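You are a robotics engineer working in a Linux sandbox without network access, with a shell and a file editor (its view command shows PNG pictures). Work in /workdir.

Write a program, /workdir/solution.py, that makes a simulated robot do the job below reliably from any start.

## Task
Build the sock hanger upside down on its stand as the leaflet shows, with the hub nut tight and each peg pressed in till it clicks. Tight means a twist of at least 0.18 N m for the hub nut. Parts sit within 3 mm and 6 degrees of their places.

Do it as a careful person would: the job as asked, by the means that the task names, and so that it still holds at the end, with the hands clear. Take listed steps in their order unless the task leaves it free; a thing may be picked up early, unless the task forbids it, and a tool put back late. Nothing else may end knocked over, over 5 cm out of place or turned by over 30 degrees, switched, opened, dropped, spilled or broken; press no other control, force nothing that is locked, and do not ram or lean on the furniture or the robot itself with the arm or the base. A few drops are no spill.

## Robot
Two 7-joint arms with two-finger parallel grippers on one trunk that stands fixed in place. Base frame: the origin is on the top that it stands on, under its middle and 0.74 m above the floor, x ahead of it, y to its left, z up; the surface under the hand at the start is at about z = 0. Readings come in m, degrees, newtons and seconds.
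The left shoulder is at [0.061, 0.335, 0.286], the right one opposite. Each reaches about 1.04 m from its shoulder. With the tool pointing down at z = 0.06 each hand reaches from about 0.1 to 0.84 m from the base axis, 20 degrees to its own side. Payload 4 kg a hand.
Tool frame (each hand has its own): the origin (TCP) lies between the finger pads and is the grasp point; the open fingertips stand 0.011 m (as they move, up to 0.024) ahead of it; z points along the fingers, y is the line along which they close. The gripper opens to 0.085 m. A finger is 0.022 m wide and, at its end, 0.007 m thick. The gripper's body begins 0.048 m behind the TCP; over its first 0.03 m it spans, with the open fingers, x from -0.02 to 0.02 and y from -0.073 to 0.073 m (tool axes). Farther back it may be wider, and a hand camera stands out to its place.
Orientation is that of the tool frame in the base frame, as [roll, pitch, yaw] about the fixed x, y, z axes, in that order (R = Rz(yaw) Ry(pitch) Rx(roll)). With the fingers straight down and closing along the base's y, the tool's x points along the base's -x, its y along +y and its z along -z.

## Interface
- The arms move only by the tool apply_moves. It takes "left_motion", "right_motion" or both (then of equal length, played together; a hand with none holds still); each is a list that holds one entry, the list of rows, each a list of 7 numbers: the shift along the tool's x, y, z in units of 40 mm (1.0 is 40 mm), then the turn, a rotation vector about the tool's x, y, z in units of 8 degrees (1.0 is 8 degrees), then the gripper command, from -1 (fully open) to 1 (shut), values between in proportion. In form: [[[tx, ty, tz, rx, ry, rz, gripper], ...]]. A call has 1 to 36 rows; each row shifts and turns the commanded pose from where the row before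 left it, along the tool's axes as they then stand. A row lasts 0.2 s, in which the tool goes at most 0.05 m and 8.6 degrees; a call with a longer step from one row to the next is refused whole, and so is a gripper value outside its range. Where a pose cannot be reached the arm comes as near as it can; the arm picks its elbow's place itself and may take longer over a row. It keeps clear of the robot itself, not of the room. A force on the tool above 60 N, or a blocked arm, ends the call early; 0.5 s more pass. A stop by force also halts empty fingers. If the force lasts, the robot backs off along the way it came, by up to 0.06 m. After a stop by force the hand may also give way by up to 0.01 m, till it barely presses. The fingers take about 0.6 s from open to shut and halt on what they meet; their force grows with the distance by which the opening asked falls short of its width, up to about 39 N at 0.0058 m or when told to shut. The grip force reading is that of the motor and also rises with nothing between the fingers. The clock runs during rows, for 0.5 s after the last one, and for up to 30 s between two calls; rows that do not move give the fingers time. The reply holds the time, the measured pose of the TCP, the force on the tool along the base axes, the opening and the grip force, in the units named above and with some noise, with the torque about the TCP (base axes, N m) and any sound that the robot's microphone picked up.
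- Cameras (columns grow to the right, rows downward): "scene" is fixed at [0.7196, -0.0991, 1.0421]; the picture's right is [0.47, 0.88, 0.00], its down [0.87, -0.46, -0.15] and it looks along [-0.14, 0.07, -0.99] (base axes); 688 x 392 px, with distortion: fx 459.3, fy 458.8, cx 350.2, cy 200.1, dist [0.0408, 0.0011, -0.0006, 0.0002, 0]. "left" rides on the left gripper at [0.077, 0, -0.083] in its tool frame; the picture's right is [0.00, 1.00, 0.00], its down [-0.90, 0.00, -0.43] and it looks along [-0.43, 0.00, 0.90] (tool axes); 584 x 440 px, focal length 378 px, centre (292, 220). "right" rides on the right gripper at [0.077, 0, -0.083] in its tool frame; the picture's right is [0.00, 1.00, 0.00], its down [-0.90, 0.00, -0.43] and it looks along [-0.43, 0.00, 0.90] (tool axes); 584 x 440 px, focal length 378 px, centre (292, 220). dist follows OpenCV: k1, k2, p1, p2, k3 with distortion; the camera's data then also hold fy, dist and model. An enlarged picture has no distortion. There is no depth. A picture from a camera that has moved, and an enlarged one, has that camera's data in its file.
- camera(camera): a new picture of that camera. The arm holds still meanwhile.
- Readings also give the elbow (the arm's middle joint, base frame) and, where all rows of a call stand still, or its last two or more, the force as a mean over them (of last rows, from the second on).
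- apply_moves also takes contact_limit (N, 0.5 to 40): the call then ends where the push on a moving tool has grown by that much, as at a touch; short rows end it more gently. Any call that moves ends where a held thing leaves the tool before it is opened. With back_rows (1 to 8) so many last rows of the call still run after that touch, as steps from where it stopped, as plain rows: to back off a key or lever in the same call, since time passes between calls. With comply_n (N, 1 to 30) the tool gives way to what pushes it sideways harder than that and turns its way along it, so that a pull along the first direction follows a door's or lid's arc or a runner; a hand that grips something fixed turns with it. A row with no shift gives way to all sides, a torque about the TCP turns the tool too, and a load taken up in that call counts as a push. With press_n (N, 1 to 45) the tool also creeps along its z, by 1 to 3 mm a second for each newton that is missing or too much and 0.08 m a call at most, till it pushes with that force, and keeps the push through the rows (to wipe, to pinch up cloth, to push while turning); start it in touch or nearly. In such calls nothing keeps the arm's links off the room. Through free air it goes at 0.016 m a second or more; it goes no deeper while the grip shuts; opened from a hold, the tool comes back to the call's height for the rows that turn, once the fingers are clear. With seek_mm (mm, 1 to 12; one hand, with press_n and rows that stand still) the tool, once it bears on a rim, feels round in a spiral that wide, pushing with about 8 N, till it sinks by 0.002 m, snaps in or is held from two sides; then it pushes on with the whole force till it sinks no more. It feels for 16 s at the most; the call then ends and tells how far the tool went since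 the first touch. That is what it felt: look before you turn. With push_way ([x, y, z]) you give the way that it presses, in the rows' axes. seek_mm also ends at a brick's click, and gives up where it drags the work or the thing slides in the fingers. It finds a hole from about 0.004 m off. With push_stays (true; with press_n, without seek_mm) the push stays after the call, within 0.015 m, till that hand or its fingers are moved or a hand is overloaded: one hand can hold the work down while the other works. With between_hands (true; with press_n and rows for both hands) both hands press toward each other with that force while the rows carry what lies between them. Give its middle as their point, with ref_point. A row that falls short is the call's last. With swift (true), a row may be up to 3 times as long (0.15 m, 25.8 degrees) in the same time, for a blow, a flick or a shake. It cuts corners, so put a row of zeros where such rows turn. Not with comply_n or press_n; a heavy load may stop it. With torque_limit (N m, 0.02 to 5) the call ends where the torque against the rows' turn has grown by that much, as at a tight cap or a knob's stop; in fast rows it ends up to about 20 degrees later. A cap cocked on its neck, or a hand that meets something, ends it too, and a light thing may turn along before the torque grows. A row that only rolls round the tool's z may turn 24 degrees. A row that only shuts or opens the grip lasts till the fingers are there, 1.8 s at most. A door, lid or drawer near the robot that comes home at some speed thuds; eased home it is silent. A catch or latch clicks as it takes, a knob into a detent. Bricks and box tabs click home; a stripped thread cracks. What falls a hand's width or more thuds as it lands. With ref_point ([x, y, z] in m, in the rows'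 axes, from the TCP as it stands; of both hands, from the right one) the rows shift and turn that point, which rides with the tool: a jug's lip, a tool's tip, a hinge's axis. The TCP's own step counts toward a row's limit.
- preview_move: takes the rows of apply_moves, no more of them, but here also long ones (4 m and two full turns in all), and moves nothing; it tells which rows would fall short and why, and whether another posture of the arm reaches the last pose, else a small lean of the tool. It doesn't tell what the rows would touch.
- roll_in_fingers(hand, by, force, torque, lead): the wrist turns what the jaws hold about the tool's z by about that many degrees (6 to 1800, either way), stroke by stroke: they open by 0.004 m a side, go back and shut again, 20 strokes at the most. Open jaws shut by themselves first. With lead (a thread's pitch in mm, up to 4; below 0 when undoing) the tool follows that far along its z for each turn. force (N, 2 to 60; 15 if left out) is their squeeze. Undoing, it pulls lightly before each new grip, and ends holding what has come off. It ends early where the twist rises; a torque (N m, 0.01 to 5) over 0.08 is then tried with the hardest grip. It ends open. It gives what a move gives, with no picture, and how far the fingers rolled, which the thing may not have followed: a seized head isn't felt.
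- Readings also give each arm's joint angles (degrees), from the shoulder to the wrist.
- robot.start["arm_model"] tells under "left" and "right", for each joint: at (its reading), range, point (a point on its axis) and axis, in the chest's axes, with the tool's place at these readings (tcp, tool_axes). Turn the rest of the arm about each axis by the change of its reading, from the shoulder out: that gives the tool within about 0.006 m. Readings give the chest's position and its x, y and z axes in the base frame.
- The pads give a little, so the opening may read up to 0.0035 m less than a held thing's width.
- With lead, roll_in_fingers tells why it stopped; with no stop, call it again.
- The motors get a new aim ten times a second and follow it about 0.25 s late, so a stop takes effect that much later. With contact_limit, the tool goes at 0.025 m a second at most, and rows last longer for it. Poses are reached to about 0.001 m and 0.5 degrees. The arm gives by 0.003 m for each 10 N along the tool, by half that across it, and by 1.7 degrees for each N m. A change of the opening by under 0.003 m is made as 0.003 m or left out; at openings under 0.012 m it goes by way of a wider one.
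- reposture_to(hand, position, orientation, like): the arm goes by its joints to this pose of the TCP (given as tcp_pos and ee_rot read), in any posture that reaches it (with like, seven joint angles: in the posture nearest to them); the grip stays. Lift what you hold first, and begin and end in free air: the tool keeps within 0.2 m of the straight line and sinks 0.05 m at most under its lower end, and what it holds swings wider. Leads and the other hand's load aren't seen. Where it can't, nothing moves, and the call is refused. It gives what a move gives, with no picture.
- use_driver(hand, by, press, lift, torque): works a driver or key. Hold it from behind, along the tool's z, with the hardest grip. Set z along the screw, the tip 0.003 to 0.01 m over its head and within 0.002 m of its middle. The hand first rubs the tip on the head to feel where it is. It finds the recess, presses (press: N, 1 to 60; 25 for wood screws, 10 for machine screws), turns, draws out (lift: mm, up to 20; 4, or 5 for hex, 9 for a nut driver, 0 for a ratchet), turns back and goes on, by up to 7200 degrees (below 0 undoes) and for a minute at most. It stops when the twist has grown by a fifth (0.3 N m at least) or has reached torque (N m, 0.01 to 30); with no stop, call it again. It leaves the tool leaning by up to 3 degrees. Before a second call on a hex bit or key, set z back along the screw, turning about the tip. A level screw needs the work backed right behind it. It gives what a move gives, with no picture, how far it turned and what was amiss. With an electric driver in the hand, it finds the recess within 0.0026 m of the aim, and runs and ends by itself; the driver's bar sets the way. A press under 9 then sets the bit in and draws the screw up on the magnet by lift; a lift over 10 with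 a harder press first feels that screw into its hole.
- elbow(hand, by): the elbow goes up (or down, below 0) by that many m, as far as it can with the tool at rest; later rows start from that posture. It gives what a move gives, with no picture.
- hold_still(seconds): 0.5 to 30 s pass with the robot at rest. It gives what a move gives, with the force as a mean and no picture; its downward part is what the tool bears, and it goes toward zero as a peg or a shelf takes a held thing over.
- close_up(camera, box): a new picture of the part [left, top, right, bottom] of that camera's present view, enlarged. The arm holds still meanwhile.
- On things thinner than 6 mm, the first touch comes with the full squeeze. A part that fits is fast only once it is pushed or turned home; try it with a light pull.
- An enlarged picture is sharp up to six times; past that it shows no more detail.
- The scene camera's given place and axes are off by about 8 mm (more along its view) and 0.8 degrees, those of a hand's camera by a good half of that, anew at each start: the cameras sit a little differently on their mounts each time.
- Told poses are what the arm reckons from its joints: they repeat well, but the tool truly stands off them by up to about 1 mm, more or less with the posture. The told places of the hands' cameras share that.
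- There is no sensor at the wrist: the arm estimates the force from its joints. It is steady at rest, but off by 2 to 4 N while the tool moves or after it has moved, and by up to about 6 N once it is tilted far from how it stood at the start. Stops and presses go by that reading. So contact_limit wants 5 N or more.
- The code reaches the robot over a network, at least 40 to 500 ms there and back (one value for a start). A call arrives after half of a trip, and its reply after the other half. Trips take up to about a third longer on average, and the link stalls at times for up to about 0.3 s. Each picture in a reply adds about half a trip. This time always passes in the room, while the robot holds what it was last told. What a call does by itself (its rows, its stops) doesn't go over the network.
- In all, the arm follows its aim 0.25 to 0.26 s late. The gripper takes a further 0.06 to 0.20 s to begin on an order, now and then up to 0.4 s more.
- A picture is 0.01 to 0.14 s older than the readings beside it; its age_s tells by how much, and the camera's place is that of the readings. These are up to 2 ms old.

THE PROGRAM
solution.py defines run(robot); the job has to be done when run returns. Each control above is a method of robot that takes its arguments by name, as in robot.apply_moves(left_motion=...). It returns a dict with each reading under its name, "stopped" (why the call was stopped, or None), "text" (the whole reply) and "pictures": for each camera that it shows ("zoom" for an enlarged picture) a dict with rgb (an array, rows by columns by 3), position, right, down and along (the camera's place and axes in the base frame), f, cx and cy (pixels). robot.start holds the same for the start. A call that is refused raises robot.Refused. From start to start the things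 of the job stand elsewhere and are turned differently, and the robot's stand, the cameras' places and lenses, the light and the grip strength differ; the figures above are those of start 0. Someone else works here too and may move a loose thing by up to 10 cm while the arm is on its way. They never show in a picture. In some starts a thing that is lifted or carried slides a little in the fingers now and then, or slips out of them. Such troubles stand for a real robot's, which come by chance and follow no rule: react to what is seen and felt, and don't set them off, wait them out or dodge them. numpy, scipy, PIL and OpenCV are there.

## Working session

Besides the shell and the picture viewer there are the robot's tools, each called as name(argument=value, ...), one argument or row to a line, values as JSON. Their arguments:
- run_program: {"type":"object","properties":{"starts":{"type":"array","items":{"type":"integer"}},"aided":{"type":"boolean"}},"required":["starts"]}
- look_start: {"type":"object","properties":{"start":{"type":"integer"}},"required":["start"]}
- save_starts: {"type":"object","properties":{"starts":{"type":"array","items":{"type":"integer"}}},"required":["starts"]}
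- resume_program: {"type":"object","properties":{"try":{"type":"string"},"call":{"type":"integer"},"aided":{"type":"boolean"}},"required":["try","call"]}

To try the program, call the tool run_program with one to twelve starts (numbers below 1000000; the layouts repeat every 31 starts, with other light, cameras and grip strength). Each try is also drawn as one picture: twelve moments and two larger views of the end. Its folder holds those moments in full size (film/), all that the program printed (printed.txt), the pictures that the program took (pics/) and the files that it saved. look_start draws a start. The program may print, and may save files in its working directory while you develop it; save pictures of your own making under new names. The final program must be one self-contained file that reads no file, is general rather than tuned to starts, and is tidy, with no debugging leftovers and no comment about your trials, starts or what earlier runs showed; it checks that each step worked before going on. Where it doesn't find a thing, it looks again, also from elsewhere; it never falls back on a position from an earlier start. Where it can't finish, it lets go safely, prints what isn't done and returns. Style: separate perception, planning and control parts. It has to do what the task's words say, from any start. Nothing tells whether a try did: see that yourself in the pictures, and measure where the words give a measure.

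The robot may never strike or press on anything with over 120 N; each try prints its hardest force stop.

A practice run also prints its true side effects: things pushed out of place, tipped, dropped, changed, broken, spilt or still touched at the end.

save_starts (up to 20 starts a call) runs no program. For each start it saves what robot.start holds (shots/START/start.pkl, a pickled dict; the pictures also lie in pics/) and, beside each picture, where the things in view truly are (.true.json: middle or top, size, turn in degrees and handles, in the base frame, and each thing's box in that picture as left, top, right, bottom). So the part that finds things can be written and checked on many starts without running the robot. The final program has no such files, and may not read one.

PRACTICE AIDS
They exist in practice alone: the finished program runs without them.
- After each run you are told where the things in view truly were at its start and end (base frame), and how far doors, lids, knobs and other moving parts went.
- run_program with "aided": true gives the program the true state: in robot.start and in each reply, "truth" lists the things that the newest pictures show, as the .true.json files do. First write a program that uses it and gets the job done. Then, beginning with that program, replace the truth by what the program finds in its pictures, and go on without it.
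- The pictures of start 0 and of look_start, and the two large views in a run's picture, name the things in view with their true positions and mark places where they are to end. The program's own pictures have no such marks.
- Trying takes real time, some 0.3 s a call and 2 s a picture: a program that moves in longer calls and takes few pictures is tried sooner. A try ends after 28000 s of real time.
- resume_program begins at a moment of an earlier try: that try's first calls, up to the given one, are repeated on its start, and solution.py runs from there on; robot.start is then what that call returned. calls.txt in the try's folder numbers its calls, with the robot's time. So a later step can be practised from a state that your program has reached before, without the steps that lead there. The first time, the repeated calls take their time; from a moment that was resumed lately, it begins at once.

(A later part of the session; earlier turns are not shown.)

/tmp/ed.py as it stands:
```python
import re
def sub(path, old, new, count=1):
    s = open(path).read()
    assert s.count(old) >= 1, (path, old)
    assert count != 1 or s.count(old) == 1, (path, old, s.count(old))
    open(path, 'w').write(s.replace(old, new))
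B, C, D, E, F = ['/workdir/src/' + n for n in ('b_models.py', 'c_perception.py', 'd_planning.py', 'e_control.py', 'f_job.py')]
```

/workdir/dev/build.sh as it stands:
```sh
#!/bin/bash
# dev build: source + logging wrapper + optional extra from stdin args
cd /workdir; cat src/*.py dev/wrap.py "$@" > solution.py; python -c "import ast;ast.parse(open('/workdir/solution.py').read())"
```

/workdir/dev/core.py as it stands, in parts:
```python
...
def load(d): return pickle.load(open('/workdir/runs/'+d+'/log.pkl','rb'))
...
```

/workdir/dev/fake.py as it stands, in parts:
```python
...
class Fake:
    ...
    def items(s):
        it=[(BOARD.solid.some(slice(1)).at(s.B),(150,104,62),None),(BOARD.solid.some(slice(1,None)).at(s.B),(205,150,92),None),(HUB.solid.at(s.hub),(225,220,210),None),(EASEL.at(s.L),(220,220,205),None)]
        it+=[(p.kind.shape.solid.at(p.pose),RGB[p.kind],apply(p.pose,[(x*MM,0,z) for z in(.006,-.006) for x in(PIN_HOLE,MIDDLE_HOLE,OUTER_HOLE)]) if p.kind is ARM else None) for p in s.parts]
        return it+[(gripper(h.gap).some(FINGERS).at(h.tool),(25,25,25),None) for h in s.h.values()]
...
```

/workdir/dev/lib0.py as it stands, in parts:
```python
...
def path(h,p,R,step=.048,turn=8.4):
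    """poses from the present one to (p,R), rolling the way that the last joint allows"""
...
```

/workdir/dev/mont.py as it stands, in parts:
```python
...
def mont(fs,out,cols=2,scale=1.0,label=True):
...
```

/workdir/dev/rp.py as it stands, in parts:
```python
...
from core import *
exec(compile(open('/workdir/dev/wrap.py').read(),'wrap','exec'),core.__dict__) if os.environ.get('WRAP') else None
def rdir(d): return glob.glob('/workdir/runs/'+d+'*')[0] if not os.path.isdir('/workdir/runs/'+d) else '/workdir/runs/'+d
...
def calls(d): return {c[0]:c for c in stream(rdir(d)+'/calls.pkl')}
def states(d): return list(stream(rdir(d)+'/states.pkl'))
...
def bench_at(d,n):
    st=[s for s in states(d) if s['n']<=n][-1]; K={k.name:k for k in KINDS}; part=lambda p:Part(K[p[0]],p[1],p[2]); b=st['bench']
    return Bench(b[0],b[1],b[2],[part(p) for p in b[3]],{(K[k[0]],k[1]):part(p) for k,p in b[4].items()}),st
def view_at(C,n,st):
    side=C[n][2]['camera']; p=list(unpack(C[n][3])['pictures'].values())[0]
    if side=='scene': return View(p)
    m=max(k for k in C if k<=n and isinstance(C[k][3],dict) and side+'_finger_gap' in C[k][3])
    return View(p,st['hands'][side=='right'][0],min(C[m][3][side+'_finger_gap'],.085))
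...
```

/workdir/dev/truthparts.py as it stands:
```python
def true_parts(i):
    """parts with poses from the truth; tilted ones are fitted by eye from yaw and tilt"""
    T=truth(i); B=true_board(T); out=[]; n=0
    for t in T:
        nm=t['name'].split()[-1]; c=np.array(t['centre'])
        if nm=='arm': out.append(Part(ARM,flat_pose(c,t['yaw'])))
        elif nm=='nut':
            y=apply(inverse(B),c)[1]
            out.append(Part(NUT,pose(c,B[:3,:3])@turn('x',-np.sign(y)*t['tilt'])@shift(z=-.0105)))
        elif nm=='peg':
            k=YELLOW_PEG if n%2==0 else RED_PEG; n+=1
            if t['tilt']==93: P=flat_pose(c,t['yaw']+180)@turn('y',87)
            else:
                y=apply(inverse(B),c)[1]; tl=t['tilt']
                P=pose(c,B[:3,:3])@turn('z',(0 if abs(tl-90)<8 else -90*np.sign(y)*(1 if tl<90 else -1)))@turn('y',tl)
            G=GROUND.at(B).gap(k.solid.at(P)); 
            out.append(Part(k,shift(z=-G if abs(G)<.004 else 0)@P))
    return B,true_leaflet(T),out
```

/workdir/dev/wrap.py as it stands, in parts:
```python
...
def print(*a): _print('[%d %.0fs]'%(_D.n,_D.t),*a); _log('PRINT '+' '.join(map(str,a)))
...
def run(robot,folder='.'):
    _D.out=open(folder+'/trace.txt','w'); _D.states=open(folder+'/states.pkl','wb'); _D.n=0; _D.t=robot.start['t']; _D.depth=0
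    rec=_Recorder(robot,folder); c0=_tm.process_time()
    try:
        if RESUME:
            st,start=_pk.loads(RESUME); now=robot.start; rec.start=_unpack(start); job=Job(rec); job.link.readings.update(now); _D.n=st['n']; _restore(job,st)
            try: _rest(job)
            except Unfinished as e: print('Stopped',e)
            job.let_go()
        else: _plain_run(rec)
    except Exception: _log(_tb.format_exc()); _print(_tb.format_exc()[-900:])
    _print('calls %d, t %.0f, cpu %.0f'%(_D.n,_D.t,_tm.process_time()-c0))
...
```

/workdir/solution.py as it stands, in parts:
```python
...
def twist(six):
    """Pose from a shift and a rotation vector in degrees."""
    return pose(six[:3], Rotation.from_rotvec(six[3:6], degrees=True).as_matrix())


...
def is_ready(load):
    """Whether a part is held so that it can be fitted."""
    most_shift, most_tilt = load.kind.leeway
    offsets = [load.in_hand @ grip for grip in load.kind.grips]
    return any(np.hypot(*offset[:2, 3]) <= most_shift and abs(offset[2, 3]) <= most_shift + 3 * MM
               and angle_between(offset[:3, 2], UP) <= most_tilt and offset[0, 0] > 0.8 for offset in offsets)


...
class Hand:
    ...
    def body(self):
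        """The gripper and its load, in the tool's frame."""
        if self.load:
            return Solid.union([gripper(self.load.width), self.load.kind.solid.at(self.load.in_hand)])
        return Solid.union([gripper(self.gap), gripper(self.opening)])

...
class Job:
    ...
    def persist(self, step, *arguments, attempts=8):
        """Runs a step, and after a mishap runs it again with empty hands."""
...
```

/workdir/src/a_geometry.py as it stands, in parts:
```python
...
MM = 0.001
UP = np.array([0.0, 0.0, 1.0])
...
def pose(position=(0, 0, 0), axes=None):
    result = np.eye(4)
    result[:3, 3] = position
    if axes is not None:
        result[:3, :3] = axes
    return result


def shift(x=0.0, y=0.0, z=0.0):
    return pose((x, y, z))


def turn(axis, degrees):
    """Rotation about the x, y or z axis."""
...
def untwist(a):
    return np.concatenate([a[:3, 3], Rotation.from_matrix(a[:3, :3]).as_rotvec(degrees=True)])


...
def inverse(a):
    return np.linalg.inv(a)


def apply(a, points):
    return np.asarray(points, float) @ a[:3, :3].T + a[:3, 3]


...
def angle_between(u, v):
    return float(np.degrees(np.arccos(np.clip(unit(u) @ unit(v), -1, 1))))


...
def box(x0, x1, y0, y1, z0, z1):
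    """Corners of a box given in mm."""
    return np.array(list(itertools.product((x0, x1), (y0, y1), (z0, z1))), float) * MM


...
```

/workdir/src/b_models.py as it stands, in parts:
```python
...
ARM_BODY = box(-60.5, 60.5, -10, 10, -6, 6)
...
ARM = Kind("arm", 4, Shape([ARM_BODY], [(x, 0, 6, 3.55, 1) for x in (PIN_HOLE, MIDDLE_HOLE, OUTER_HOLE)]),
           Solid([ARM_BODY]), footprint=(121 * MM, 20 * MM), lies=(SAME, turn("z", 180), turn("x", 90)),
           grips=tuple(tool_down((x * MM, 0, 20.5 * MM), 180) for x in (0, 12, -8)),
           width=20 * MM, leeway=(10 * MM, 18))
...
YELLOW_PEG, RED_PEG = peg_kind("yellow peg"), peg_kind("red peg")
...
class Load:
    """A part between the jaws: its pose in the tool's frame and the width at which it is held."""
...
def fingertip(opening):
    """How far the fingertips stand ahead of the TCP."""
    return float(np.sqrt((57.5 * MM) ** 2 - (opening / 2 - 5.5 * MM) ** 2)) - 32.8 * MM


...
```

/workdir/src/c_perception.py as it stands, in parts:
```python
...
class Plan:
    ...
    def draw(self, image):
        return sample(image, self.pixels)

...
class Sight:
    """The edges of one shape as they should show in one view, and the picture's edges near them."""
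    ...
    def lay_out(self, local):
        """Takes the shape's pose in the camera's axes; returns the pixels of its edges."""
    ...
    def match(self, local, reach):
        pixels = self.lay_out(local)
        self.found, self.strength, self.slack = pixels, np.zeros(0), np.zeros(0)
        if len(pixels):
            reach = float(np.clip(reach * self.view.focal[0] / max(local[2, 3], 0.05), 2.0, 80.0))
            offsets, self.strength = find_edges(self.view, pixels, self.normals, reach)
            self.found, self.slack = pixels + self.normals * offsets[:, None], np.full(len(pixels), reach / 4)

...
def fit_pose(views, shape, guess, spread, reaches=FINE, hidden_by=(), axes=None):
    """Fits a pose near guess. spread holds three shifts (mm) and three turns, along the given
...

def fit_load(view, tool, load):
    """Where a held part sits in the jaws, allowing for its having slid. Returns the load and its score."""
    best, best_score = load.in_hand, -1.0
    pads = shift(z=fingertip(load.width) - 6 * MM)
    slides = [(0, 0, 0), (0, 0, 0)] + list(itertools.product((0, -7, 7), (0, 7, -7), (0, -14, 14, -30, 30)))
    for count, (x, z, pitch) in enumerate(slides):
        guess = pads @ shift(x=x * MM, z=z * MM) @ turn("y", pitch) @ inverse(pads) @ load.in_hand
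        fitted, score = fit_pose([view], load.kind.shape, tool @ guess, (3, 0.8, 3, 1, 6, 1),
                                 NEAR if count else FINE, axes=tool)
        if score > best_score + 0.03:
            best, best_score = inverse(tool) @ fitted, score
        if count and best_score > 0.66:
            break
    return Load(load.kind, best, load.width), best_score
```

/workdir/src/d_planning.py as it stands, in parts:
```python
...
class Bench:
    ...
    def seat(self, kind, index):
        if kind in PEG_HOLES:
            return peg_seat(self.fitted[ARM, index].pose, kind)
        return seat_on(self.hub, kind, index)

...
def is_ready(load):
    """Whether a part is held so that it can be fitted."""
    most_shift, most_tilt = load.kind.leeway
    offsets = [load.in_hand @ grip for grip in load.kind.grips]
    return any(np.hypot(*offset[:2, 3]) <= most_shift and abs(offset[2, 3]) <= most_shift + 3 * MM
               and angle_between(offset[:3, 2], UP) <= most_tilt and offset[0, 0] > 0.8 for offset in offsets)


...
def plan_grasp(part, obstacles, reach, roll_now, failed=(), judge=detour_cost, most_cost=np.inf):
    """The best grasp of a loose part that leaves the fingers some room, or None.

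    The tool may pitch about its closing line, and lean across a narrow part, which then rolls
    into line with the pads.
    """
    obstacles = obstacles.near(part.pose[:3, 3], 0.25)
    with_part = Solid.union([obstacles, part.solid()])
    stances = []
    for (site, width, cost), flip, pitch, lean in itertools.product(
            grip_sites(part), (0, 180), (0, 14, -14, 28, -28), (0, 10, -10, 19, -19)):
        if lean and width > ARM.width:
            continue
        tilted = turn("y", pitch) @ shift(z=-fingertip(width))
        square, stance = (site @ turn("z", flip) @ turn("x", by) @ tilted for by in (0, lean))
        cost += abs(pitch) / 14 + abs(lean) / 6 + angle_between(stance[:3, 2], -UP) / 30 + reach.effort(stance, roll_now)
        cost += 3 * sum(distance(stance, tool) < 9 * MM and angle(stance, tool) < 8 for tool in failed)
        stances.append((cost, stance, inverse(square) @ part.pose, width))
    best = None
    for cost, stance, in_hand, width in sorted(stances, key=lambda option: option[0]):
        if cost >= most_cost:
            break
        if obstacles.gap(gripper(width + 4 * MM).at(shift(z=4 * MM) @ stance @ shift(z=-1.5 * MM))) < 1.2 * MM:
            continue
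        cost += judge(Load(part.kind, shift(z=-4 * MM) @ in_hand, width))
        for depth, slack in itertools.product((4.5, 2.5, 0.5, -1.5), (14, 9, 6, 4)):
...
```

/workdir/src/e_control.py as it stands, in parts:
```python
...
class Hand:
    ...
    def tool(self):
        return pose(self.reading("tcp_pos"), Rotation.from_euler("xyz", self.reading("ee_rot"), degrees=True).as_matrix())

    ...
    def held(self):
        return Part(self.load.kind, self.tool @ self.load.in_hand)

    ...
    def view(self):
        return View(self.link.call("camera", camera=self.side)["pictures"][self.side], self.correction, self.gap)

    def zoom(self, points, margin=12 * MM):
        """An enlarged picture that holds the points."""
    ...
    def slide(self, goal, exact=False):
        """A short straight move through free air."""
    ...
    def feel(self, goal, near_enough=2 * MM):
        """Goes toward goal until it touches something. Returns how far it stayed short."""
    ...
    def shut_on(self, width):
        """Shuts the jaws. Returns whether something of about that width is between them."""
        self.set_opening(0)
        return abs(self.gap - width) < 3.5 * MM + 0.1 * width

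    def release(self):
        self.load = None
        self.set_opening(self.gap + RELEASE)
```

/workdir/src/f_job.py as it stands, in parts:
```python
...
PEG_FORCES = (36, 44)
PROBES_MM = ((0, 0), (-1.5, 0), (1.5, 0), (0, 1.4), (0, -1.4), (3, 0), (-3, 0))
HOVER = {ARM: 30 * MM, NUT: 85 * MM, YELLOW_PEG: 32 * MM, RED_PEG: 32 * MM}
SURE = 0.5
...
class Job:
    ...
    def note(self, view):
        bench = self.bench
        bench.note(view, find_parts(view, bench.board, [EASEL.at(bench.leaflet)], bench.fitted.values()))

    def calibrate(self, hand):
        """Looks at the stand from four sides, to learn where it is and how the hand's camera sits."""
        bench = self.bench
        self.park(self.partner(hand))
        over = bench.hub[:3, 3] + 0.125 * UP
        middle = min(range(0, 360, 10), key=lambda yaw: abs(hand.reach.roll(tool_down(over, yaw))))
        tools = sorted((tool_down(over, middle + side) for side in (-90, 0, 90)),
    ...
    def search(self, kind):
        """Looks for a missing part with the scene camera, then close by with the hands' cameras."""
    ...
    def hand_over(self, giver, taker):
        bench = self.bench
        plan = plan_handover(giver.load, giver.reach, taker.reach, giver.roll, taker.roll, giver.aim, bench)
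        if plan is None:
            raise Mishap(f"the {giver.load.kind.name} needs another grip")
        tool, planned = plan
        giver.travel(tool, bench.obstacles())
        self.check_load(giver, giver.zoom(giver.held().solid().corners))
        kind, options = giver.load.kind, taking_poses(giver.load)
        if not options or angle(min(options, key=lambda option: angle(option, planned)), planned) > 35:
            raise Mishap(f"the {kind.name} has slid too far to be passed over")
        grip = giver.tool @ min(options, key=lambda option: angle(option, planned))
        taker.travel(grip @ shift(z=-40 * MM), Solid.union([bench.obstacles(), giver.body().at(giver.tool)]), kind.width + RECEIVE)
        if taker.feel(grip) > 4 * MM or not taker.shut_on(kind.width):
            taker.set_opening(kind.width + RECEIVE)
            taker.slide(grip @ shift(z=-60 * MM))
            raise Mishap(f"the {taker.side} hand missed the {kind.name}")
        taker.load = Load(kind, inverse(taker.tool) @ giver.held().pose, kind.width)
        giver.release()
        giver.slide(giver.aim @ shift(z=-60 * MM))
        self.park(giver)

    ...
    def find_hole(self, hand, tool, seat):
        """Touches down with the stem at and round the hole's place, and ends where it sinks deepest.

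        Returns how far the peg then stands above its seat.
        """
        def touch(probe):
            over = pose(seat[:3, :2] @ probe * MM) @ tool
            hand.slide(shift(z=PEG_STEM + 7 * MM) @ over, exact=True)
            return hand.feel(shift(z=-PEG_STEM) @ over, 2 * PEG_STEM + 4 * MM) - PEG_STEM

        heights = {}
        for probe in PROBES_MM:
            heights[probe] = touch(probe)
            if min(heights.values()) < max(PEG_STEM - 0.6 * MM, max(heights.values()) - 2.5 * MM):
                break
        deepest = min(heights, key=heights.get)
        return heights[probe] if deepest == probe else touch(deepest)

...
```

View /workdir/pics/m.png

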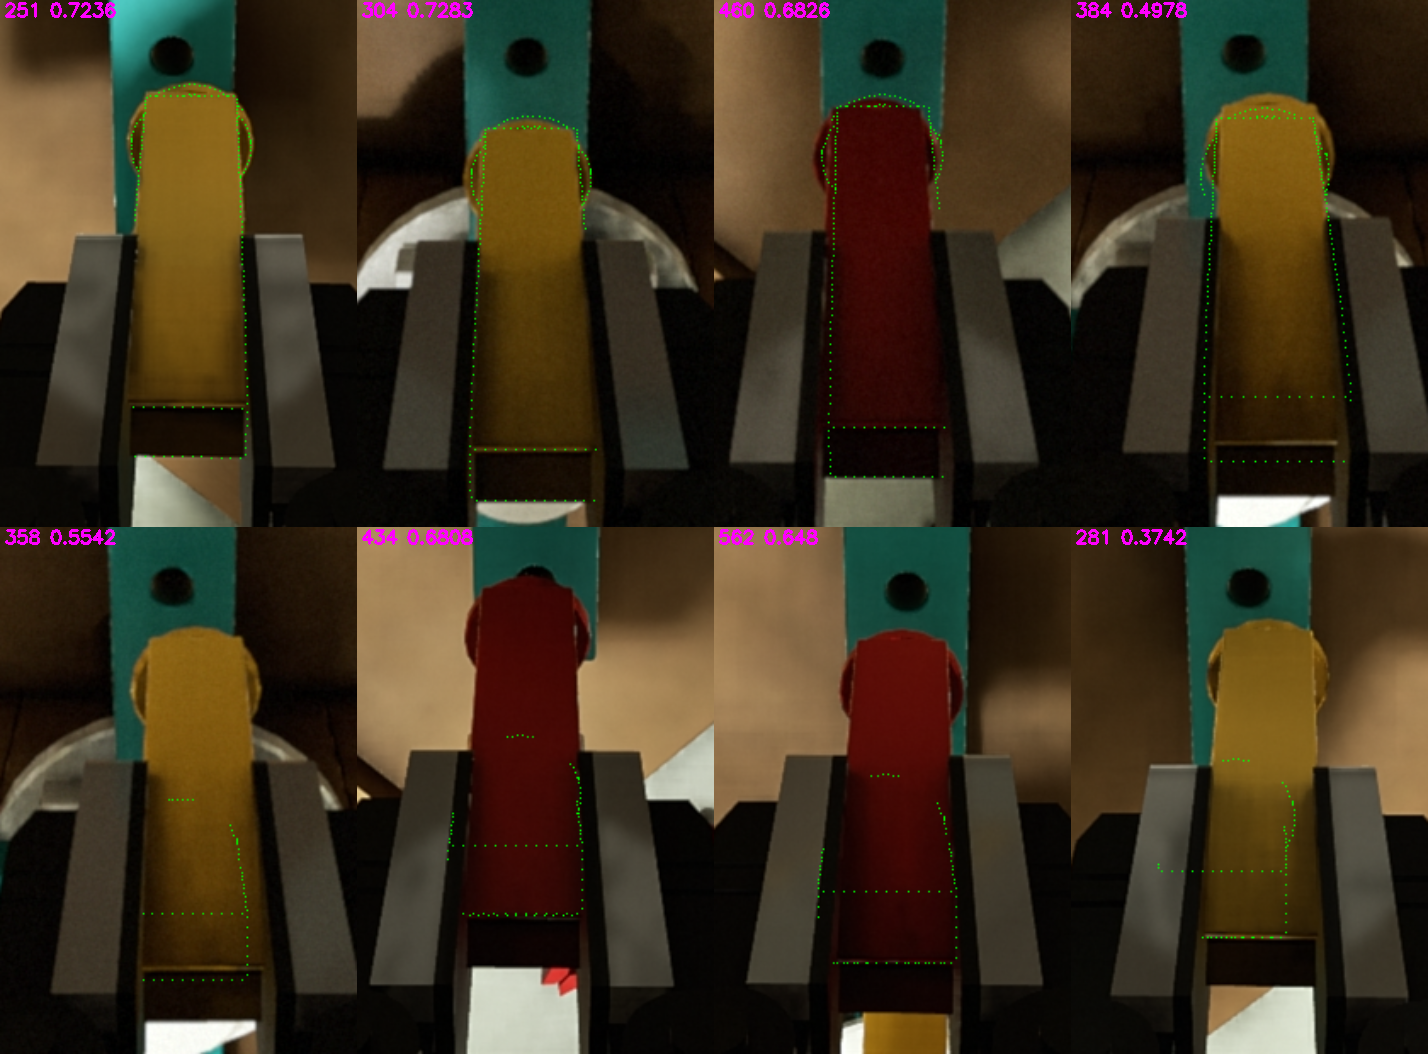

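```bash
cd /workdir; cp src/c_perception.py /tmp/c_old.py; cat > /tmp/e5.py <<'EOF'
exec(open('/tmp/ed.py').read())
s=open(C).read()
a=s.index('def fit_load(')
s=s[:a]+'''def fit_load(view, tool, load):
    """Where a held part sits in the jaws, allowing for its having slid. Returns the load and its score."""
    def edge_count(place):
        return len(Sight(view, load.kind.shape).lay_out(inverse(view.pose) @ place))

    enough_edges = 0.75 * edge_count(tool @ load.in_hand) + 1
    pads = shift(z=fingertip(load.width) - 6 * MM)
    slides = [(0, 0, 0)] + [(x, z, 0) for x in (0, -4, 4) for z in (0, 5, -5)]
    slides += itertools.product((0, -8, 8), (0, 8, -8), (-12, 12, -26, 26))
    best, best_score = load.in_hand, -1.0
    for count, (x, z, pitch) in enumerate(slides):
        guess = pads @ shift(x=x * MM, z=z * MM) @ turn("y", pitch) @ inverse(pads) @ load.in_hand
        fitted, score = fit_pose([view], load.kind.shape, tool @ guess, (3, 0.8, 3, 1, 6, 1),
                                 NEAR if count else FINE, axes=tool)
        score *= min(edge_count(fitted) / enough_edges, 1)
        if score > best_score + 0.03:
            best, best_score = inverse(tool) @ fitted, score
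        if count and best_score > (0.7 if count < 9 else 0.64):
            break
    return Load(load.kind, best, load.width), best_score
'''
open(C,'w').write(s)
sub(F,'''        if taker.feel(grip) > 4 * MM or not taker.shut_on(kind.width):
''','''        in_hand, short = inverse(grip) @ giver.held().pose, taker.feel(grip)
        if short > 4 * MM or not taker.shut_on(kind.width):
''')
sub(F,'taker.load = Load(kind, inverse(taker.tool) @ giver.held().pose, kind.width)','taker.load = Load(kind, shift(z=short) @ in_hand, kind.width)')
EOF
python /tmp/e5.py; cat > /tmp/l2.py <<'E'
import sys,re; sys.path.insert(0,'/workdir/dev')
from rp import *
rows=[]; ims=[]
for d in sys.argv[2:]:
    C=calls(d); cur=None
    for l in open(rdir(d)+'/trace.txt'):
        m=re.search(r'line_up \((\w+), (\d)\)',l)
        if m: cur=int(m[2]); continue
        m=re.match(r'\s*(\d+).*fit_load -> \(Load\((\w+) peg (\[.*\]) w12\), ([\d.]+)',l)
        if 'fit_load' in l:
          if m and cur is not None:
            n=int(m[1]); k=YELLOW_PEG if m[2]=='yellow' else RED_PEG; was=eval(m[3])
            b,st=bench_at(d,n); v=view_at(C,n,st)
            G=inverse(v.tool)@shift(z=HOVER[k])@b.seat(k,cur); z=G[2,3]; depth=min((33.5,27,37.5,41.5,20,8),key=lambda q:abs(q*MM-z))
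            G=shift(z=depth*MM); t0=time.time()
            L,s=fit_load(v,v.tool,Load(k,G,k.width)); u=untwist(L.in_hand)*[1e3,1e3,1e3,1,1,1]; rows.append((float(m[4]),s,*u,time.time()-t0))
            if s<.66 or abs(u[4])>4 or abs(u[1])>.8 or float(m[4])<.66:
                print(d,n,was,m[4],'->',np.round(u,1),round(s,2))
                im=draw(v,k.shape,v.tool@L.in_hand); im=cv2.resize(im[130:440,200:400],None,fx=1.2,fy=1.2); cv2.putText(im,'%s %d %.2f'%(d[9:],n,s),(4,16),0,.6,(255,0,255),2); ims.append(im)
          cur=None
rows=np.array(rows); print(len(rows),np.percentile(rows,[5,50,95],axis=0))
mont(ims[:14],sys.argv[1],7,1)
E
cd dev; (python /tmp/l2.py ../pics/m.png 015_start8 015_start1 012_start11 014_start0 011_start5 > /tmp/ev1.txt &  python /tmp/l2.py ../pics/m2.png 015_start10 015_start7 012_start2 012_start4 011_start3 > /tmp/ev2.txt; wait); cat /tmp/ev1.txt /tmp/ev2.txt
```

```text
015_start8 212 [-4.4, -0.1, 21.3, -0.0, -90.2, 0.1] 0.681 -> [ 4.9  0.4 32.7 -0.2 11.3  0.1] 0.37
015_start8 281 [-6.8, -4.0, 31.8, -42.3, -0.4, 174.8] 0.3742 -> [ 1.   0.  36.5 -0.6  1.  -0. ] 0.75
015_start8 334 [3.7, -5.7, 24.2, -15.6, -0.7, 178.8] 0.3264 -> [-1.7 -0.2 28.8 -0.2 -0.4  0.1] 0.84
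015_start8 358 [-13.7, -2.0, 31.7, 0.4, -28.1, 0.1] 0.5542 -> [ 0.3 -0.1 32.3  0.2  2.2 -0.2] 0.74
015_start8 384 [3.9, -0.3, 25.0, 0.7, -7.7, 0.1] 0.4978 -> [-0.3 -0.  30.6  0.2  1.7  0.2] 0.79
015_start8 519 [-7.6, 0.1, 32.8, 1.8, -0.7, 179.7] 0.7812 -> [-1.3 -0.3 27.4 -0.3 -8.  -0.2] 0.68
015_start8 562 [-5.4, -1.6, 24.1, 44.6, 1.7, -174.3] 0.648 -> [ 1.2 -0.  30.5 -0.4 -0.2 -0.2] 0.74
015_start1 254 [2.4, -0.1, 33.3, -0.1, 1.7, 0.1] 0.6647 -> [ 2.5 -0.2 33.2 -0.2  1.7  0. ] 0.65
014_start0 494 [0.4, -0.2, 34.5, 3.2, 0.6, 179.9] 0.6748 -> [ 1.4 -0.4 29.6 -0.2  6.2 -0. ] 0.73
014_start0 563 [0.3, -0.1, 29.2, 6.0, 0.4, 179.3] 0.7481 -> [-0.  -0.4 29.5 -0.3  4.  -0.1] 0.73
014_start0 710 [-0.3, -0.6, 34.6, -0.0, 0.7, 0.3] 0.7322 -> [-0.3 -0.5 29.8 -0.   5.  -0.1] 0.76
38 [[ 0.479  0.661 -2.078 -0.489 29.35  -0.573 -0.998 -0.261  0.037]
 [ 0.728  0.738 -0.293 -0.196 33.433 -0.145  0.878 -0.036  0.038]
 [ 0.814  0.844  2.821  0.158 41.642  0.26   5.181  0.138  0.259]]
015_start10 227 [2.4, -0.8, 35.0, 0.0, -0.3, -0.0] 0.7016 -> [ 1.6 -0.4 32.3 -0.2  5.1 -0.2] 0.72
012_start2 280 [-5.3, 0.0, 36.0, -0.2, -14.3, -0.2] 0.7529 -> [-7.4 -0.  34.1 -0.  -7.7 -0.1] 0.7
012_start2 345 [-2.3, -0.3, 33.7, 0.6, 0.7, -0.2] 0.6609 -> [-5.  -0.1 39.1 -0.   3.   0.2] 0.65
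012_start4 277 [3.9, -0.4, 40.9, -0.1, -11.4, 0.7] 0.6618 -> [ 4.3  0.2 36.4  0.6 -4.1  0.1] 0.64
012_start4 322 [-4.4, 0.1, 17.2, -128.5, 0.1, -125.9] 0.7187 -> [ 6.3 -1.1 41.8  0.4  1.5 -0.3] 0.54
012_start4 373 [-24.2, 0.8, 34.1, -82.4, 0.4, 159.3] 0.6331 -> [-0.9  0.7 28.6  0.3 25.8  0.1] 0.65
012_start4 396 [4.0, 0.5, 34.6, -0.3, 5.2, -0.2] 0.7294 -> [ 3.6 -0.  36.8 -0.3  5.8 -0.1] 0.72
011_start3 229 [1.1, -0.2, 28.4, 0.3, -0.9, -179.2] 0.8447 -> [ 0.7 -0.3 28.  -0.6  5.7  0.1] 0.78
45 [[ 0.662  0.649 -3.4   -0.494 29.135 -0.578 -1.293 -0.227  0.036]
 [ 0.736  0.753 -0.687 -0.176 33.273 -0.049  1.12  -0.031  0.038]
 [ 0.831  0.806  3.253  0.278 41.617  0.434  5.555  0.141  0.202]]
```

```bash
cd /workdir; cat > /tmp/e6.py <<'EOF'
exec(open('/tmp/ed.py').read())
sub(C,'''        if score > best_score + 0.03:''','''        if score > best_score + 0.04:''')
sub(C,'if count and best_score > (0.7 if count < 9 else 0.64):','if count and best_score > 0.64:')
sub(F,'''PROBES_MM = ((0, 0), (-1.5, 0), (1.5, 0), (0, 1.4), (0, -1.4), (3, 0), (-3, 0))
''','''ARM_PROBES_MM = ((0, 0), (0, 1), (0, -1), (1.2, 0), (-1.2, 0))
PEG_PROBES_MM = ((0, 0), (-1.5, 0), (1.5, 0), (0, 1.4), (0, -1.4), (3, 0), (-3, 0))
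''')
sub(F,'for probe in PROBES_MM:','for probe in PEG_PROBES_MM:')
sub(F,'''        bench = self.bench
        hand.slide(shift(z=15 * MM) @ tool, exact=True)
        if hand.feel(shift(z=-2 * MM) @ tool, 4 * MM) > 5.5 * MM:
            hand.slide(shift(z=HOVER[ARM]) @ tool)
            return False
        hand.release()
        hand.slide(shift(z=45 * MM) @ tool)
        view = hand.zoom(np.vstack([apply(bench.seat(ARM, index), ARM_BODY), apply(bench.hub, box(-36, 36, -36, 36, 0, 0))]), 5 * MM)
''','''        """Lowers the held arm, at and round its place, till it sinks onto the pin. Returns whether it did."""
        seat = self.bench.seat(ARM, index)
        for probe in ARM_PROBES_MM:
            over = pose(seat[:3, :2] @ probe * MM) @ tool
            hand.slide(shift(z=15 * MM) @ over, exact=True)
            if hand.feel(shift(z=-2 * MM) @ over, 4 * MM) < 5.5 * MM:
                break
        else:
            hand.slide(shift(z=HOVER[ARM]) @ tool)
            return False
        hand.release()
        hand.slide(shift(z=45 * MM) @ over)
        hub_top = apply(self.bench.hub, box(-36, 36, -36, 36, 0, 0))
        view = hand.zoom(np.vstack([apply(seat, ARM_BODY), hub_top]), 5 * MM)
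''')
sub(D,'''               and angle_between(offset[:3, 2], UP) <= most_tilt and offset[0, 0] > 0.8 for offset in offsets)''',
'''               and angle_between(offset[:3, 2], UP) <= most_tilt and offset[1, 1] > 0.99 for offset in offsets)''')
sub(D,'''    The tool may pitch about its closing line, and lean across a narrow part, which then rolls
    into line with the pads.
''','''    The tool may pitch about its closing line, and lean across a narrow part. A peg then rolls
    into line with the pads; an arm does not.
''')
sub(D,'''        square, stance = (site @ turn("z", flip) @ turn("x", by) @ tilted for by in (0, lean))
''','''        stance, as_held = (site @ turn("z", flip) @ turn("x", by) @ tilted for by in (lean, lean * (part.kind is ARM)))
''')
sub(D,'inverse(square) @ part.pose','inverse(as_held) @ part.pose')
EOF
python /tmp/e6.py; sed -n 155,185p dev/fake.py
```

```text
            nut.pose=shift(z=.003)@nut.pose; h.tool=shift(z=.003)@h.tool
            if nut.pose[2,3]-S[2,3]>.007: del s.seated[nut]; h.part=nut; h.gap=.028
            return s.reply()
        s.seated[nut]=1; nut.pose=shift(z=max(nut.pose[2,3]-.0025-S[2,3],0))@S
        return s.reply('the twist at the wrist rose' if distance(nut.pose,S)<1e-5 else None)
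    def reposture_to(s,hand,position,orientation,like):
        s.enter(); h=s.h[hand]; s.go(h,pose(position,Rotation.from_euler('xyz',orientation,degrees=True).as_matrix())); h.q7=h.reach.roll(h.tool); s.t+=5; return s.reply()
    def elbow(s,hand,by): s.enter(); return s.reply()
    def hold_still(s,seconds): s.enter(); s.t+=seconds; return s.reply()
def trouble(seed):
    rng=np.random.default_rng(seed)
    def f(s):
        for h in s.h.values():
            if h.part and h.part not in s.seated and sum(o.part is h.part for o in s.h.values())==1:
                u=rng.random()
                if u<.02: p=h.part; h.part=None; h.gap=0; p.pose=shift(x=.01,z=.05)@p.pose; s.settle(p); print('   ** call %d dropped %s'%(s.n,p.kind.name))
                elif u<.06: h.part.pose=h.tool@shift(z=.02)@twist([rng.normal()*.003,0,.002,0,rng.normal()*8,0])@shift(z=-.02)@inverse(h.tool)@h.part.pose; print('   ** call %d slid'%s.n)
        if rng.random()<.01:
            c=[p for p in s.parts if p not in s.seated and not any(h.part is p for h in s.h.values())]
            if c:
                p=min(c,key=lambda p:min(distance(p.pose,h.tool) for h in s.h.values()))
                for _ in range(30):
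                    Q=pose(heading(rng.uniform(0,360))*rng.uniform(.03,.1))@p.pose
                    if beyond_board(Q[:3,3],s.B)<-.03 and Solid.union([STAND.at(s.B),Solid(RAILS).at(s.B)]+[q.solid() for q in s.parts if q is not p]).gap(p.kind.solid.at(Q))>.004:
                        p.pose=Q; s.settle(p); print('   ** call %d moved %s'%(s.n,p.kind.name)); break
    return f
if __name__=='__main__':
    import core; exec(compile(open('/workdir/dev/wrap.py').read(),'wrap','exec'),core.__dict__); run=core.run; print=core.print
    for a in sys.argv[1:]:
        i=int(a.rstrip('t')); F=Fake(i,trouble(i) if a.endswith('t') else None); print('==== start',a)
        os.makedirs('/workdir/runs/fake'+a,exist_ok=True); run(F,'/workdir/runs/fake'+a); print('calls',F.n,'t %.0f'%F.t,'cpu %.0f'%F.cpu,'pics',F.pics,'seated',len(F.seated))
```

```bash
cd /workdir; cat > /tmp/e7.py <<'EOF'
exec(open('/tmp/ed.py').read())
sub(D,'''    return any(np.hypot(*offset[:2, 3]) <= most_shift and abs(offset[2, 3]) <= most_shift + 3 * MM
               and angle_between(offset[:3, 2], UP) <= most_tilt and offset[1, 1] > 0.99 for offset in offsets)''',
'''    return any(np.hypot(*offset[:2, 3]) <= most_shift and abs(offset[2, 3]) <= most_shift + 3 * MM
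               and angle_between(offset[:3, 2], UP) <= most_tilt and abs(offset[1, 2]) < 0.12 and offset[0, 0] > 0.8
               for offset in offsets)''')
EOF
python /tmp/e7.py; cat > dev/mkresume.py <<'E'
"""python mkresume.py RUN n [body.py] -> /tmp/resume.py : resumes with the last state saved at or before call n"""
from rp import *
d,n=sys.argv[1],int(sys.argv[2]); st=[s for s in states(d) if s['n']<=n][-1]; print('state from call',st['n'])
start=dict(calls(d)[0][3]); 
start['pictures']={c:dict(p,rgb=cv2.imencode('.png',np.zeros_like(cv2.imdecode(p['rgb'],-1)))[1]) for c,p in start['pictures'].items()}
def plain(x):
    return x
st=dict(st,n=n)
open('/tmp/resume.py','w').write('RESUME=%r\n'%pickle.dumps((st,start),protocol=2)+(open(sys.argv[3]).read() if len(sys.argv)>3 else ''))
E
cat > /tmp/body.py <<'E'
def _rest(self):
    for h in self.hands: h.aim=h.tool
    hand=self.hands[0]
    hand.load=Load(YELLOW_PEG,twist([7*MM,0,20*MM,0,-90,0]),YELLOW_PEG.width); hand.opening=0
    self.persist(self.park,hand,attempts=2)
    print(hand.joints)
E
cd dev; python mkresume.py 015_start1 282 /tmp/body.py; ./build.sh /tmp/resume.py; head -5 ../runs/015_start1/calls.txt; sed -n 280,284p ../runs/015_start1/calls.txt | cut -c1-150; ls -la ../solution.py
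```

```text
state from call 262
1 2.5 s apply_moves
2 5.1 s apply_moves
3 5.2 s camera
4 9.7 s apply_moves
5 9.9 s camera
280 605.5 s apply_moves
281 607.8 s apply_moves
282 608.7 s apply_moves
283 609.5 s apply_moves
284 611.0 s apply_moves
-rw-r--r-- 1 agent agent 170247 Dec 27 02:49 ../solution.py
```

resume_program(
  try="015_start1",
  call=282,
)

```text
start 1: the program ran to its end; ended at 609 s after 0 calls; force stops 0; side effects: octopus yellow0 is still touched; picture: runs/016_start1/film.png
truly, at the start (base frame, m): hanger arm middle [0.613, -0.28, 0.018], turned -45.0 degrees; hanger arm middle [0.541, -0.194, 0.018], turned -174.0 degrees; hanger arm middle [0.487, -0.315, 0.018], turned 85.0 degrees; hanger arm middle [0.349, -0.192, 0.018], turned -79.0 degrees; swivel peg middle [0.654, 0.303, 0.019], turned -166.0 degrees; swivel peg middle [0.525, 0.213, 0.019], turned 2.0 degrees; swivel peg middle [0.625, -0.067, 0.019], turned -111.0 degrees; swivel peg middle [0.539, 0.068, 0.019], turned 19.0 degrees; swivel peg middle [0.436, 0.116, 0.019], turned -23.0 degrees; swivel peg middle [0.427, 0.31, 0.019], turned -116.0 degrees; swivel peg middle [0.541, 0.139, 0.019], turned -11.0 degrees; swivel peg middle [0.305, 0.272, 0.007], turned -56.0 degrees; hub nut middle [0.681, 0.15, 0.019], turned 6.0 degrees; sock hanger leaflet middle [0.206, -0.04, 0.133], turned 88.0 degrees; hanger hub middle [0.505, -0.01, 0.055], turned 135.0 degrees; hanger work board middle [0.505, -0.01, 0.038], turned 90.0 degrees
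truly, at the end (base frame, m): hanger arm middle [0.454, -0.061, 0.082], turned -134.0 degrees; hanger arm middle [0.454, 0.04, 0.082], turned 136.0 degrees; hanger arm middle [0.556, -0.06, 0.082], turned -44.0 degrees; hanger arm middle [0.554, 0.041, 0.082], turned 46.0 degrees; swivel peg middle [0.574, 0.253, 0.072], turned 95.0 degrees; swivel peg middle [0.525, 0.213, 0.019], turned 2.0 degrees; swivel peg middle [0.565, 0.001, 0.019], turned -120.0 degrees; swivel peg middle [0.431, -0.188, 0.019], turned -92.0 degrees; swivel peg middle [0.458, -0.058, 0.113], turned -134.0 degrees; swivel peg middle [0.427, 0.31, 0.019], turned -117.0 degrees; swivel peg middle [0.457, 0.037, 0.113], turned 135.0 degrees; swivel peg middle [0.305, 0.272, 0.007], turned -56.0 degrees; hub nut middle [0.505, -0.01, 0.098], turned -87.0 degrees; hanger hub middle [0.505, -0.01, 0.055], turned 136.0 degrees; hanger work board middle [0.505, -0.01, 0.038], turned 90.0 degrees
Traceback (most recent call last):
  File "solution.py", line 2280, in run
    st,start=_pk.loads(RESUME); now=robot.start; rec.start=_unpack(start); job=Job(rec); job.link.readings.update(now); _D.n=st['n']; _restore(job,st)
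                                                                               ~~~^^^^^
  File "solution.py", line 1419, in __init__
    self.failed_grasps, self.setbacks.clear(), deque(maxlen=7)
    ^^^^^^^^^^^^^^^^^^
AttributeError: 'Job' object has no attribute 'failed_grasps'

calls 0, t 609, cpu 0
```

```bash
cd /workdir; grep -n "setbacks" src/f_job.py; grep -n "deque" src/*.py; python -m pyflakes --version 2>&1 | head -1; ls runs | tail -8
```

```text
23:        self.failed_grasps, self.setbacks.clear(), deque(maxlen=7)
224:            self.setbacks.clear()
227:    def setbacks_at(self, part, hand=None):
229:                   for kind, place, who in self.setbacks)
232:        return [part for part in self.bench.loose if part.kind is kind and self.setbacks_at(part) < 2 + 4 * (part.score > 0.7)]
241:                    + 2 * self.setbacks_at(part, hand) + 2 * np.linalg.norm(hand.reach.shoulder - spot))
250:        self.setbacks.append((kind, part.pose, hand))
290:        if grasp is None or (grasp.cost - judge(grasp.load) > 10 and self.setbacks_at(part) < 3):
462:        self.setbacks.clear()
src/a_geometry.py:10:from collections import deque
src/f_job.py:23:        self.failed_grasps, self.setbacks.clear(), deque(maxlen=7)
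python3.13: No module named pyflakes
fake11
fake11t
fake1t
fake3
fake5
fake5t
fake7
fake9
```

```bash
cd /workdir; sed -i 's/self.failed_grasps, self.setbacks.clear(), deque(maxlen=7)/self.failed_grasps, self.setbacks = [], deque(maxlen=7)/' src/f_job.py; cd dev; (timeout 550 python fake.py 6 > /tmp/f1.txt 2>&1 & timeout 550 python fake.py 5t > /tmp/f2.txt 2>&1; wait); tail -25 /tmp/f1.txt; tail -30 /tmp/f2.txt; ./build.sh /tmp/resume.py
```

```text
[133 238s]    !! call 133 right q7 -215
[135 241s]    !! call 135 right q7 -215
[136 242s]    !! call 136 right q7 -215
[136 242s]    !! call 136 right q7 -215
[137 243s] Fitted arm 4 of 4.
[138 243s]    !! call 138 right q7 -207
[138 243s]    !! call 138 right q7 -199
[138 243s]    !! call 138 right q7 -192
[138 243s]    !! call 138 right q7 -184
[148 259s] Trying again: the hub nut needs another grip.
[169 328s] Fitted hub nut 1 of 1.
[185 424s] The hub nut is tight.
[222 481s] Fitted yellow peg 1 of 4.
[247 522s] Fitted yellow peg 2 of 4.
[272 564s] Fitted yellow peg 3 of 4.
[298 618s] Fitted yellow peg 4 of 4.
[324 662s] Fitted red peg 1 of 4.
[349 706s] Fitted red peg 2 of 4.
[374 752s] Fitted red peg 3 of 4.
[380 761s] Trying again: the red peg has moved.
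[388 770s]    !! call 388 left load hits ground
[405 803s] Fitted red peg 4 of 4.
[410 811s] The sock hanger is built.
calls 410, t 811, cpu 90
[410 811s] calls 410 t 811 cpu 62 pics 108 seated 13
[672 1282s] Fitted hub nut 1 of 1.
[688 1378s] The hub nut is tight.
[717 1417s]    ** call 717 slid
[725 1433s] Fitted yellow peg 1 of 4.
[751 1478s] Fitted yellow peg 2 of 4.
[765 1497s]    ** call 765 slid
[772 1509s]    ** call 772 dropped yellow peg
[772 1511s] Trying again: the yellow peg slipped out of the left hand.
[799 1563s] Fitted yellow peg 3 of 4.
[802 1567s] Trying again: the left hand finds no grasp on the yellow peg.
[806 1582s] Trying again: the yellow peg is not where it was seen.
[811 1594s] Trying again: the yellow peg is not where it was seen.
[816 1607s] Trying again: the yellow peg is not where it was seen.
[821 1618s] Trying again: the yellow peg is not where it was seen.
[826 1631s] Trying again: the yellow peg is not where it was seen.
[838 1653s]    ** call 838 moved yellow peg
[848 1679s] Trying again: the yellow peg had to be drawn clear first.
[876 1735s] Fitted yellow peg 4 of 4.
[899 1772s]    ** call 899 slid
[912 1791s] Fitted red peg 1 of 4.
[922 1809s] Trying again: the red peg needs another grip.
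[951 1861s] Fitted red peg 2 of 4.
[962 1877s]    ** call 962 slid
[969 1891s]    ** call 969 moved red peg
[977 1907s] Fitted red peg 3 of 4.
[1003 1956s] Fitted red peg 4 of 4.
[1007 1960s] The red peg 3 could not be confirmed in the last picture.
[1008 1963s] The sock hanger is built.
calls 1008, t 1963, cpu 421
[1008 1963s] calls 1008 t 1963 cpu 327 pics 364 seated 13
```

```bash
cd /workdir; grep -v "q7" /tmp/f1.txt | head -12; grep q7 /tmp/f1.txt | head -3; echo; head -60 /tmp/f2.txt | cut -c1-110; grep -c "" solution.py; grep -n "self.failed_grasps, self.setbacks" solution.py
```

```text
[0 0s] ==== start 6
[76 154s] Fitted arm 1 of 4.
[92 174s] Fitted arm 2 of 4.
[101 187s] Trying again: the arm needs another grip.
[121 218s] Fitted arm 3 of 4.
[137 243s] Fitted arm 4 of 4.
[148 259s] Trying again: the hub nut needs another grip.
[169 328s] Fitted hub nut 1 of 1.
[185 424s] The hub nut is tight.
[222 481s] Fitted yellow peg 1 of 4.
[247 522s] Fitted yellow peg 2 of 4.
[272 564s] Fitted yellow peg 3 of 4.
[131 234s]    !! call 131 right q7 -184
[131 234s]    !! call 131 right q7 -190
[131 234s]    !! call 131 right q7 -196

[0 0s] ==== start 5t
[30 50s]    ** call 30 moved yellow peg
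[72 118s]    ** call 72 dropped arm
[72 119s] Trying again: the arm slipped out of the right hand.
[89 149s]    ** call 89 moved arm
[89 149s] Fitted arm 1 of 4.
[101 169s]    ** call 101 dropped arm
[101 170s] Trying again: the arm slipped out of the right hand.
[118 196s] Fitted arm 2 of 4.
[121 201s] Trying again: the arm is not where it was seen.
[132 227s] Trying again: the arm needs another grip.
[153 264s] Fitted arm 3 of 4.
[159 274s]    ** call 159 moved yellow peg
[170 293s] Trying again: the arm is not where it was seen.
[188 330s] Trying again: the arm is not where it was seen.
[211 375s] Trying again: the arm is not where it was seen.
[235 430s] Trying again: the arm is not where it was seen.
[263 485s]    ** call 263 moved red peg
[266 492s] Trying again: no loose arm was found.
[270 497s] Trying again: the arm is not where it was seen.
[288 536s] Trying again: the arm is not where it was seen.
[311 581s] Trying again: the arm is not where it was seen.
[335 637s] Trying again: the arm is not where it was seen.
[340 653s]    ** call 340 moved arm
[351 668s]    !! call 351 right q7 -187
[351 668s]    !! call 351 right q7 -187
[353 674s]    !! call 353 right q7 -187
[353 674s]    !! call 353 right q7 -187
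[355 677s]    !! call 355 right q7 -187
[356 678s]    !! call 356 right q7 -187
[356 678s]    !! call 356 right q7 -187
[357 679s] Fitted arm 4 of 4.
[369 694s]    ** call 369 moved yellow peg
[371 697s]    ** call 371 slid
[377 743s] Trying again: the nut did not take the thread.
[380 745s] Trying again: the hub nut is not where it was seen.
[411 801s] Trying again: no loose hub nut was found.
[432 836s]    ** call 432 moved yellow peg
[440 851s]    ** call 440 moved red peg
[442 854s] Trying again: no loose hub nut was found.
[473 907s] Trying again: no loose hub nut was found.
[504 961s] Trying again: no loose hub nut was found.
[535 1016s] Trying again: no loose hub nut was found.
[566 1070s] Trying again: no loose hub nut was found.
[595 1121s]    ** call 595 moved red peg
[597 1124s] Trying again: no loose hub nut was found.
[628 1178s] Trying again: no loose hub nut was found.
[640 1197s]    ** call 640 moved hub nut
[651 1216s] Trying again: the hub nut needs another grip.
[672 1282s] Fitted hub nut 1 of 1.
[688 1378s] The hub nut is tight.
[717 1417s]    ** call 717 slid
[725 1433s] Fitted yellow peg 1 of 4.
[751 1478s] Fitted yellow peg 2 of 4.
[765 1497s]    ** call 765 slid
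[772 1509s]    ** call 772 dropped yellow peg
[772 1511s] Trying again: the yellow peg slipped out of the left hand.
[799 1563s] Fitted yellow peg 3 of 4.
[802 1567s] Trying again: the left hand finds no grasp on the yellow peg.
[806 1582s] Trying again: the yellow peg is not where it was seen.
2295
1419:        self.failed_grasps, self.setbacks = [], deque(maxlen=7)
```

resume_program(
  try="015_start1",
  call=282,
)

```text
start 1: the program ran to its end; ended at 668 s after 21 calls; force stops 0; side effects: octopus yellow0 on the floor; picture: runs/017_start1/film.png
truly, at the start (base frame, m): hanger arm middle [0.613, -0.28, 0.018], turned -45.0 degrees; hanger arm middle [0.541, -0.194, 0.018], turned -174.0 degrees; hanger arm middle [0.487, -0.315, 0.018], turned 85.0 degrees; hanger arm middle [0.349, -0.192, 0.018], turned -79.0 degrees; swivel peg middle [0.654, 0.303, 0.019], turned -166.0 degrees; swivel peg middle [0.525, 0.213, 0.019], turned 2.0 degrees; swivel peg middle [0.625, -0.067, 0.019], turned -111.0 degrees; swivel peg middle [0.539, 0.068, 0.019], turned 19.0 degrees; swivel peg middle [0.436, 0.116, 0.019], turned -23.0 degrees; swivel peg middle [0.427, 0.31, 0.019], turned -116.0 degrees; swivel peg middle [0.541, 0.139, 0.019], turned -11.0 degrees; swivel peg middle [0.305, 0.272, 0.007], turned -56.0 degrees; hub nut middle [0.681, 0.15, 0.019], turned 6.0 degrees; sock hanger leaflet middle [0.206, -0.04, 0.133], turned 88.0 degrees; hanger hub middle [0.505, -0.01, 0.055], turned 135.0 degrees; hanger work board middle [0.505, -0.01, 0.038], turned 90.0 degrees
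truly, at the end (base frame, m): hanger arm middle [0.454, -0.061, 0.082], turned -134.0 degrees; hanger arm middle [0.454, 0.04, 0.082], turned 136.0 degrees; hanger arm middle [0.556, -0.06, 0.082], turned -44.0 degrees; hanger arm middle [0.554, 0.041, 0.082], turned 46.0 degrees; swivel peg middle [0.979, 0.387, -0.733], turned 6.0 degrees; swivel peg middle [0.525, 0.213, 0.019], turned 2.0 degrees; swivel peg middle [0.565, 0.001, 0.019], turned -120.0 degrees; swivel peg middle [0.431, -0.188, 0.019], turned -92.0 degrees; swivel peg middle [0.458, -0.058, 0.113], turned -134.0 degrees; swivel peg middle [0.427, 0.31, 0.019], turned -117.0 degrees; swivel peg middle [0.457, 0.037, 0.113], turned 135.0 degrees; swivel peg middle [0.305, 0.272, 0.007], turned -56.0 degrees; hub nut middle [0.505, -0.01, 0.098], turned -87.0 degrees
[285 615s] Trying again: reposture_to was refused: it found no way there; nothing moved.
[288 620s] Trying again: reposture_to was refused: it found no way there; nothing moved.
[288 620s] Stopped reposture_to was refused: it found no way there; nothing moved
[290 622s] While letting go: reposture_to was refused: it found no way there; nothing moved.
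[292 623s] While letting go: reposture_to was refused: it found no way there; nothing moved.
calls 303, t 668, cpu 3
```

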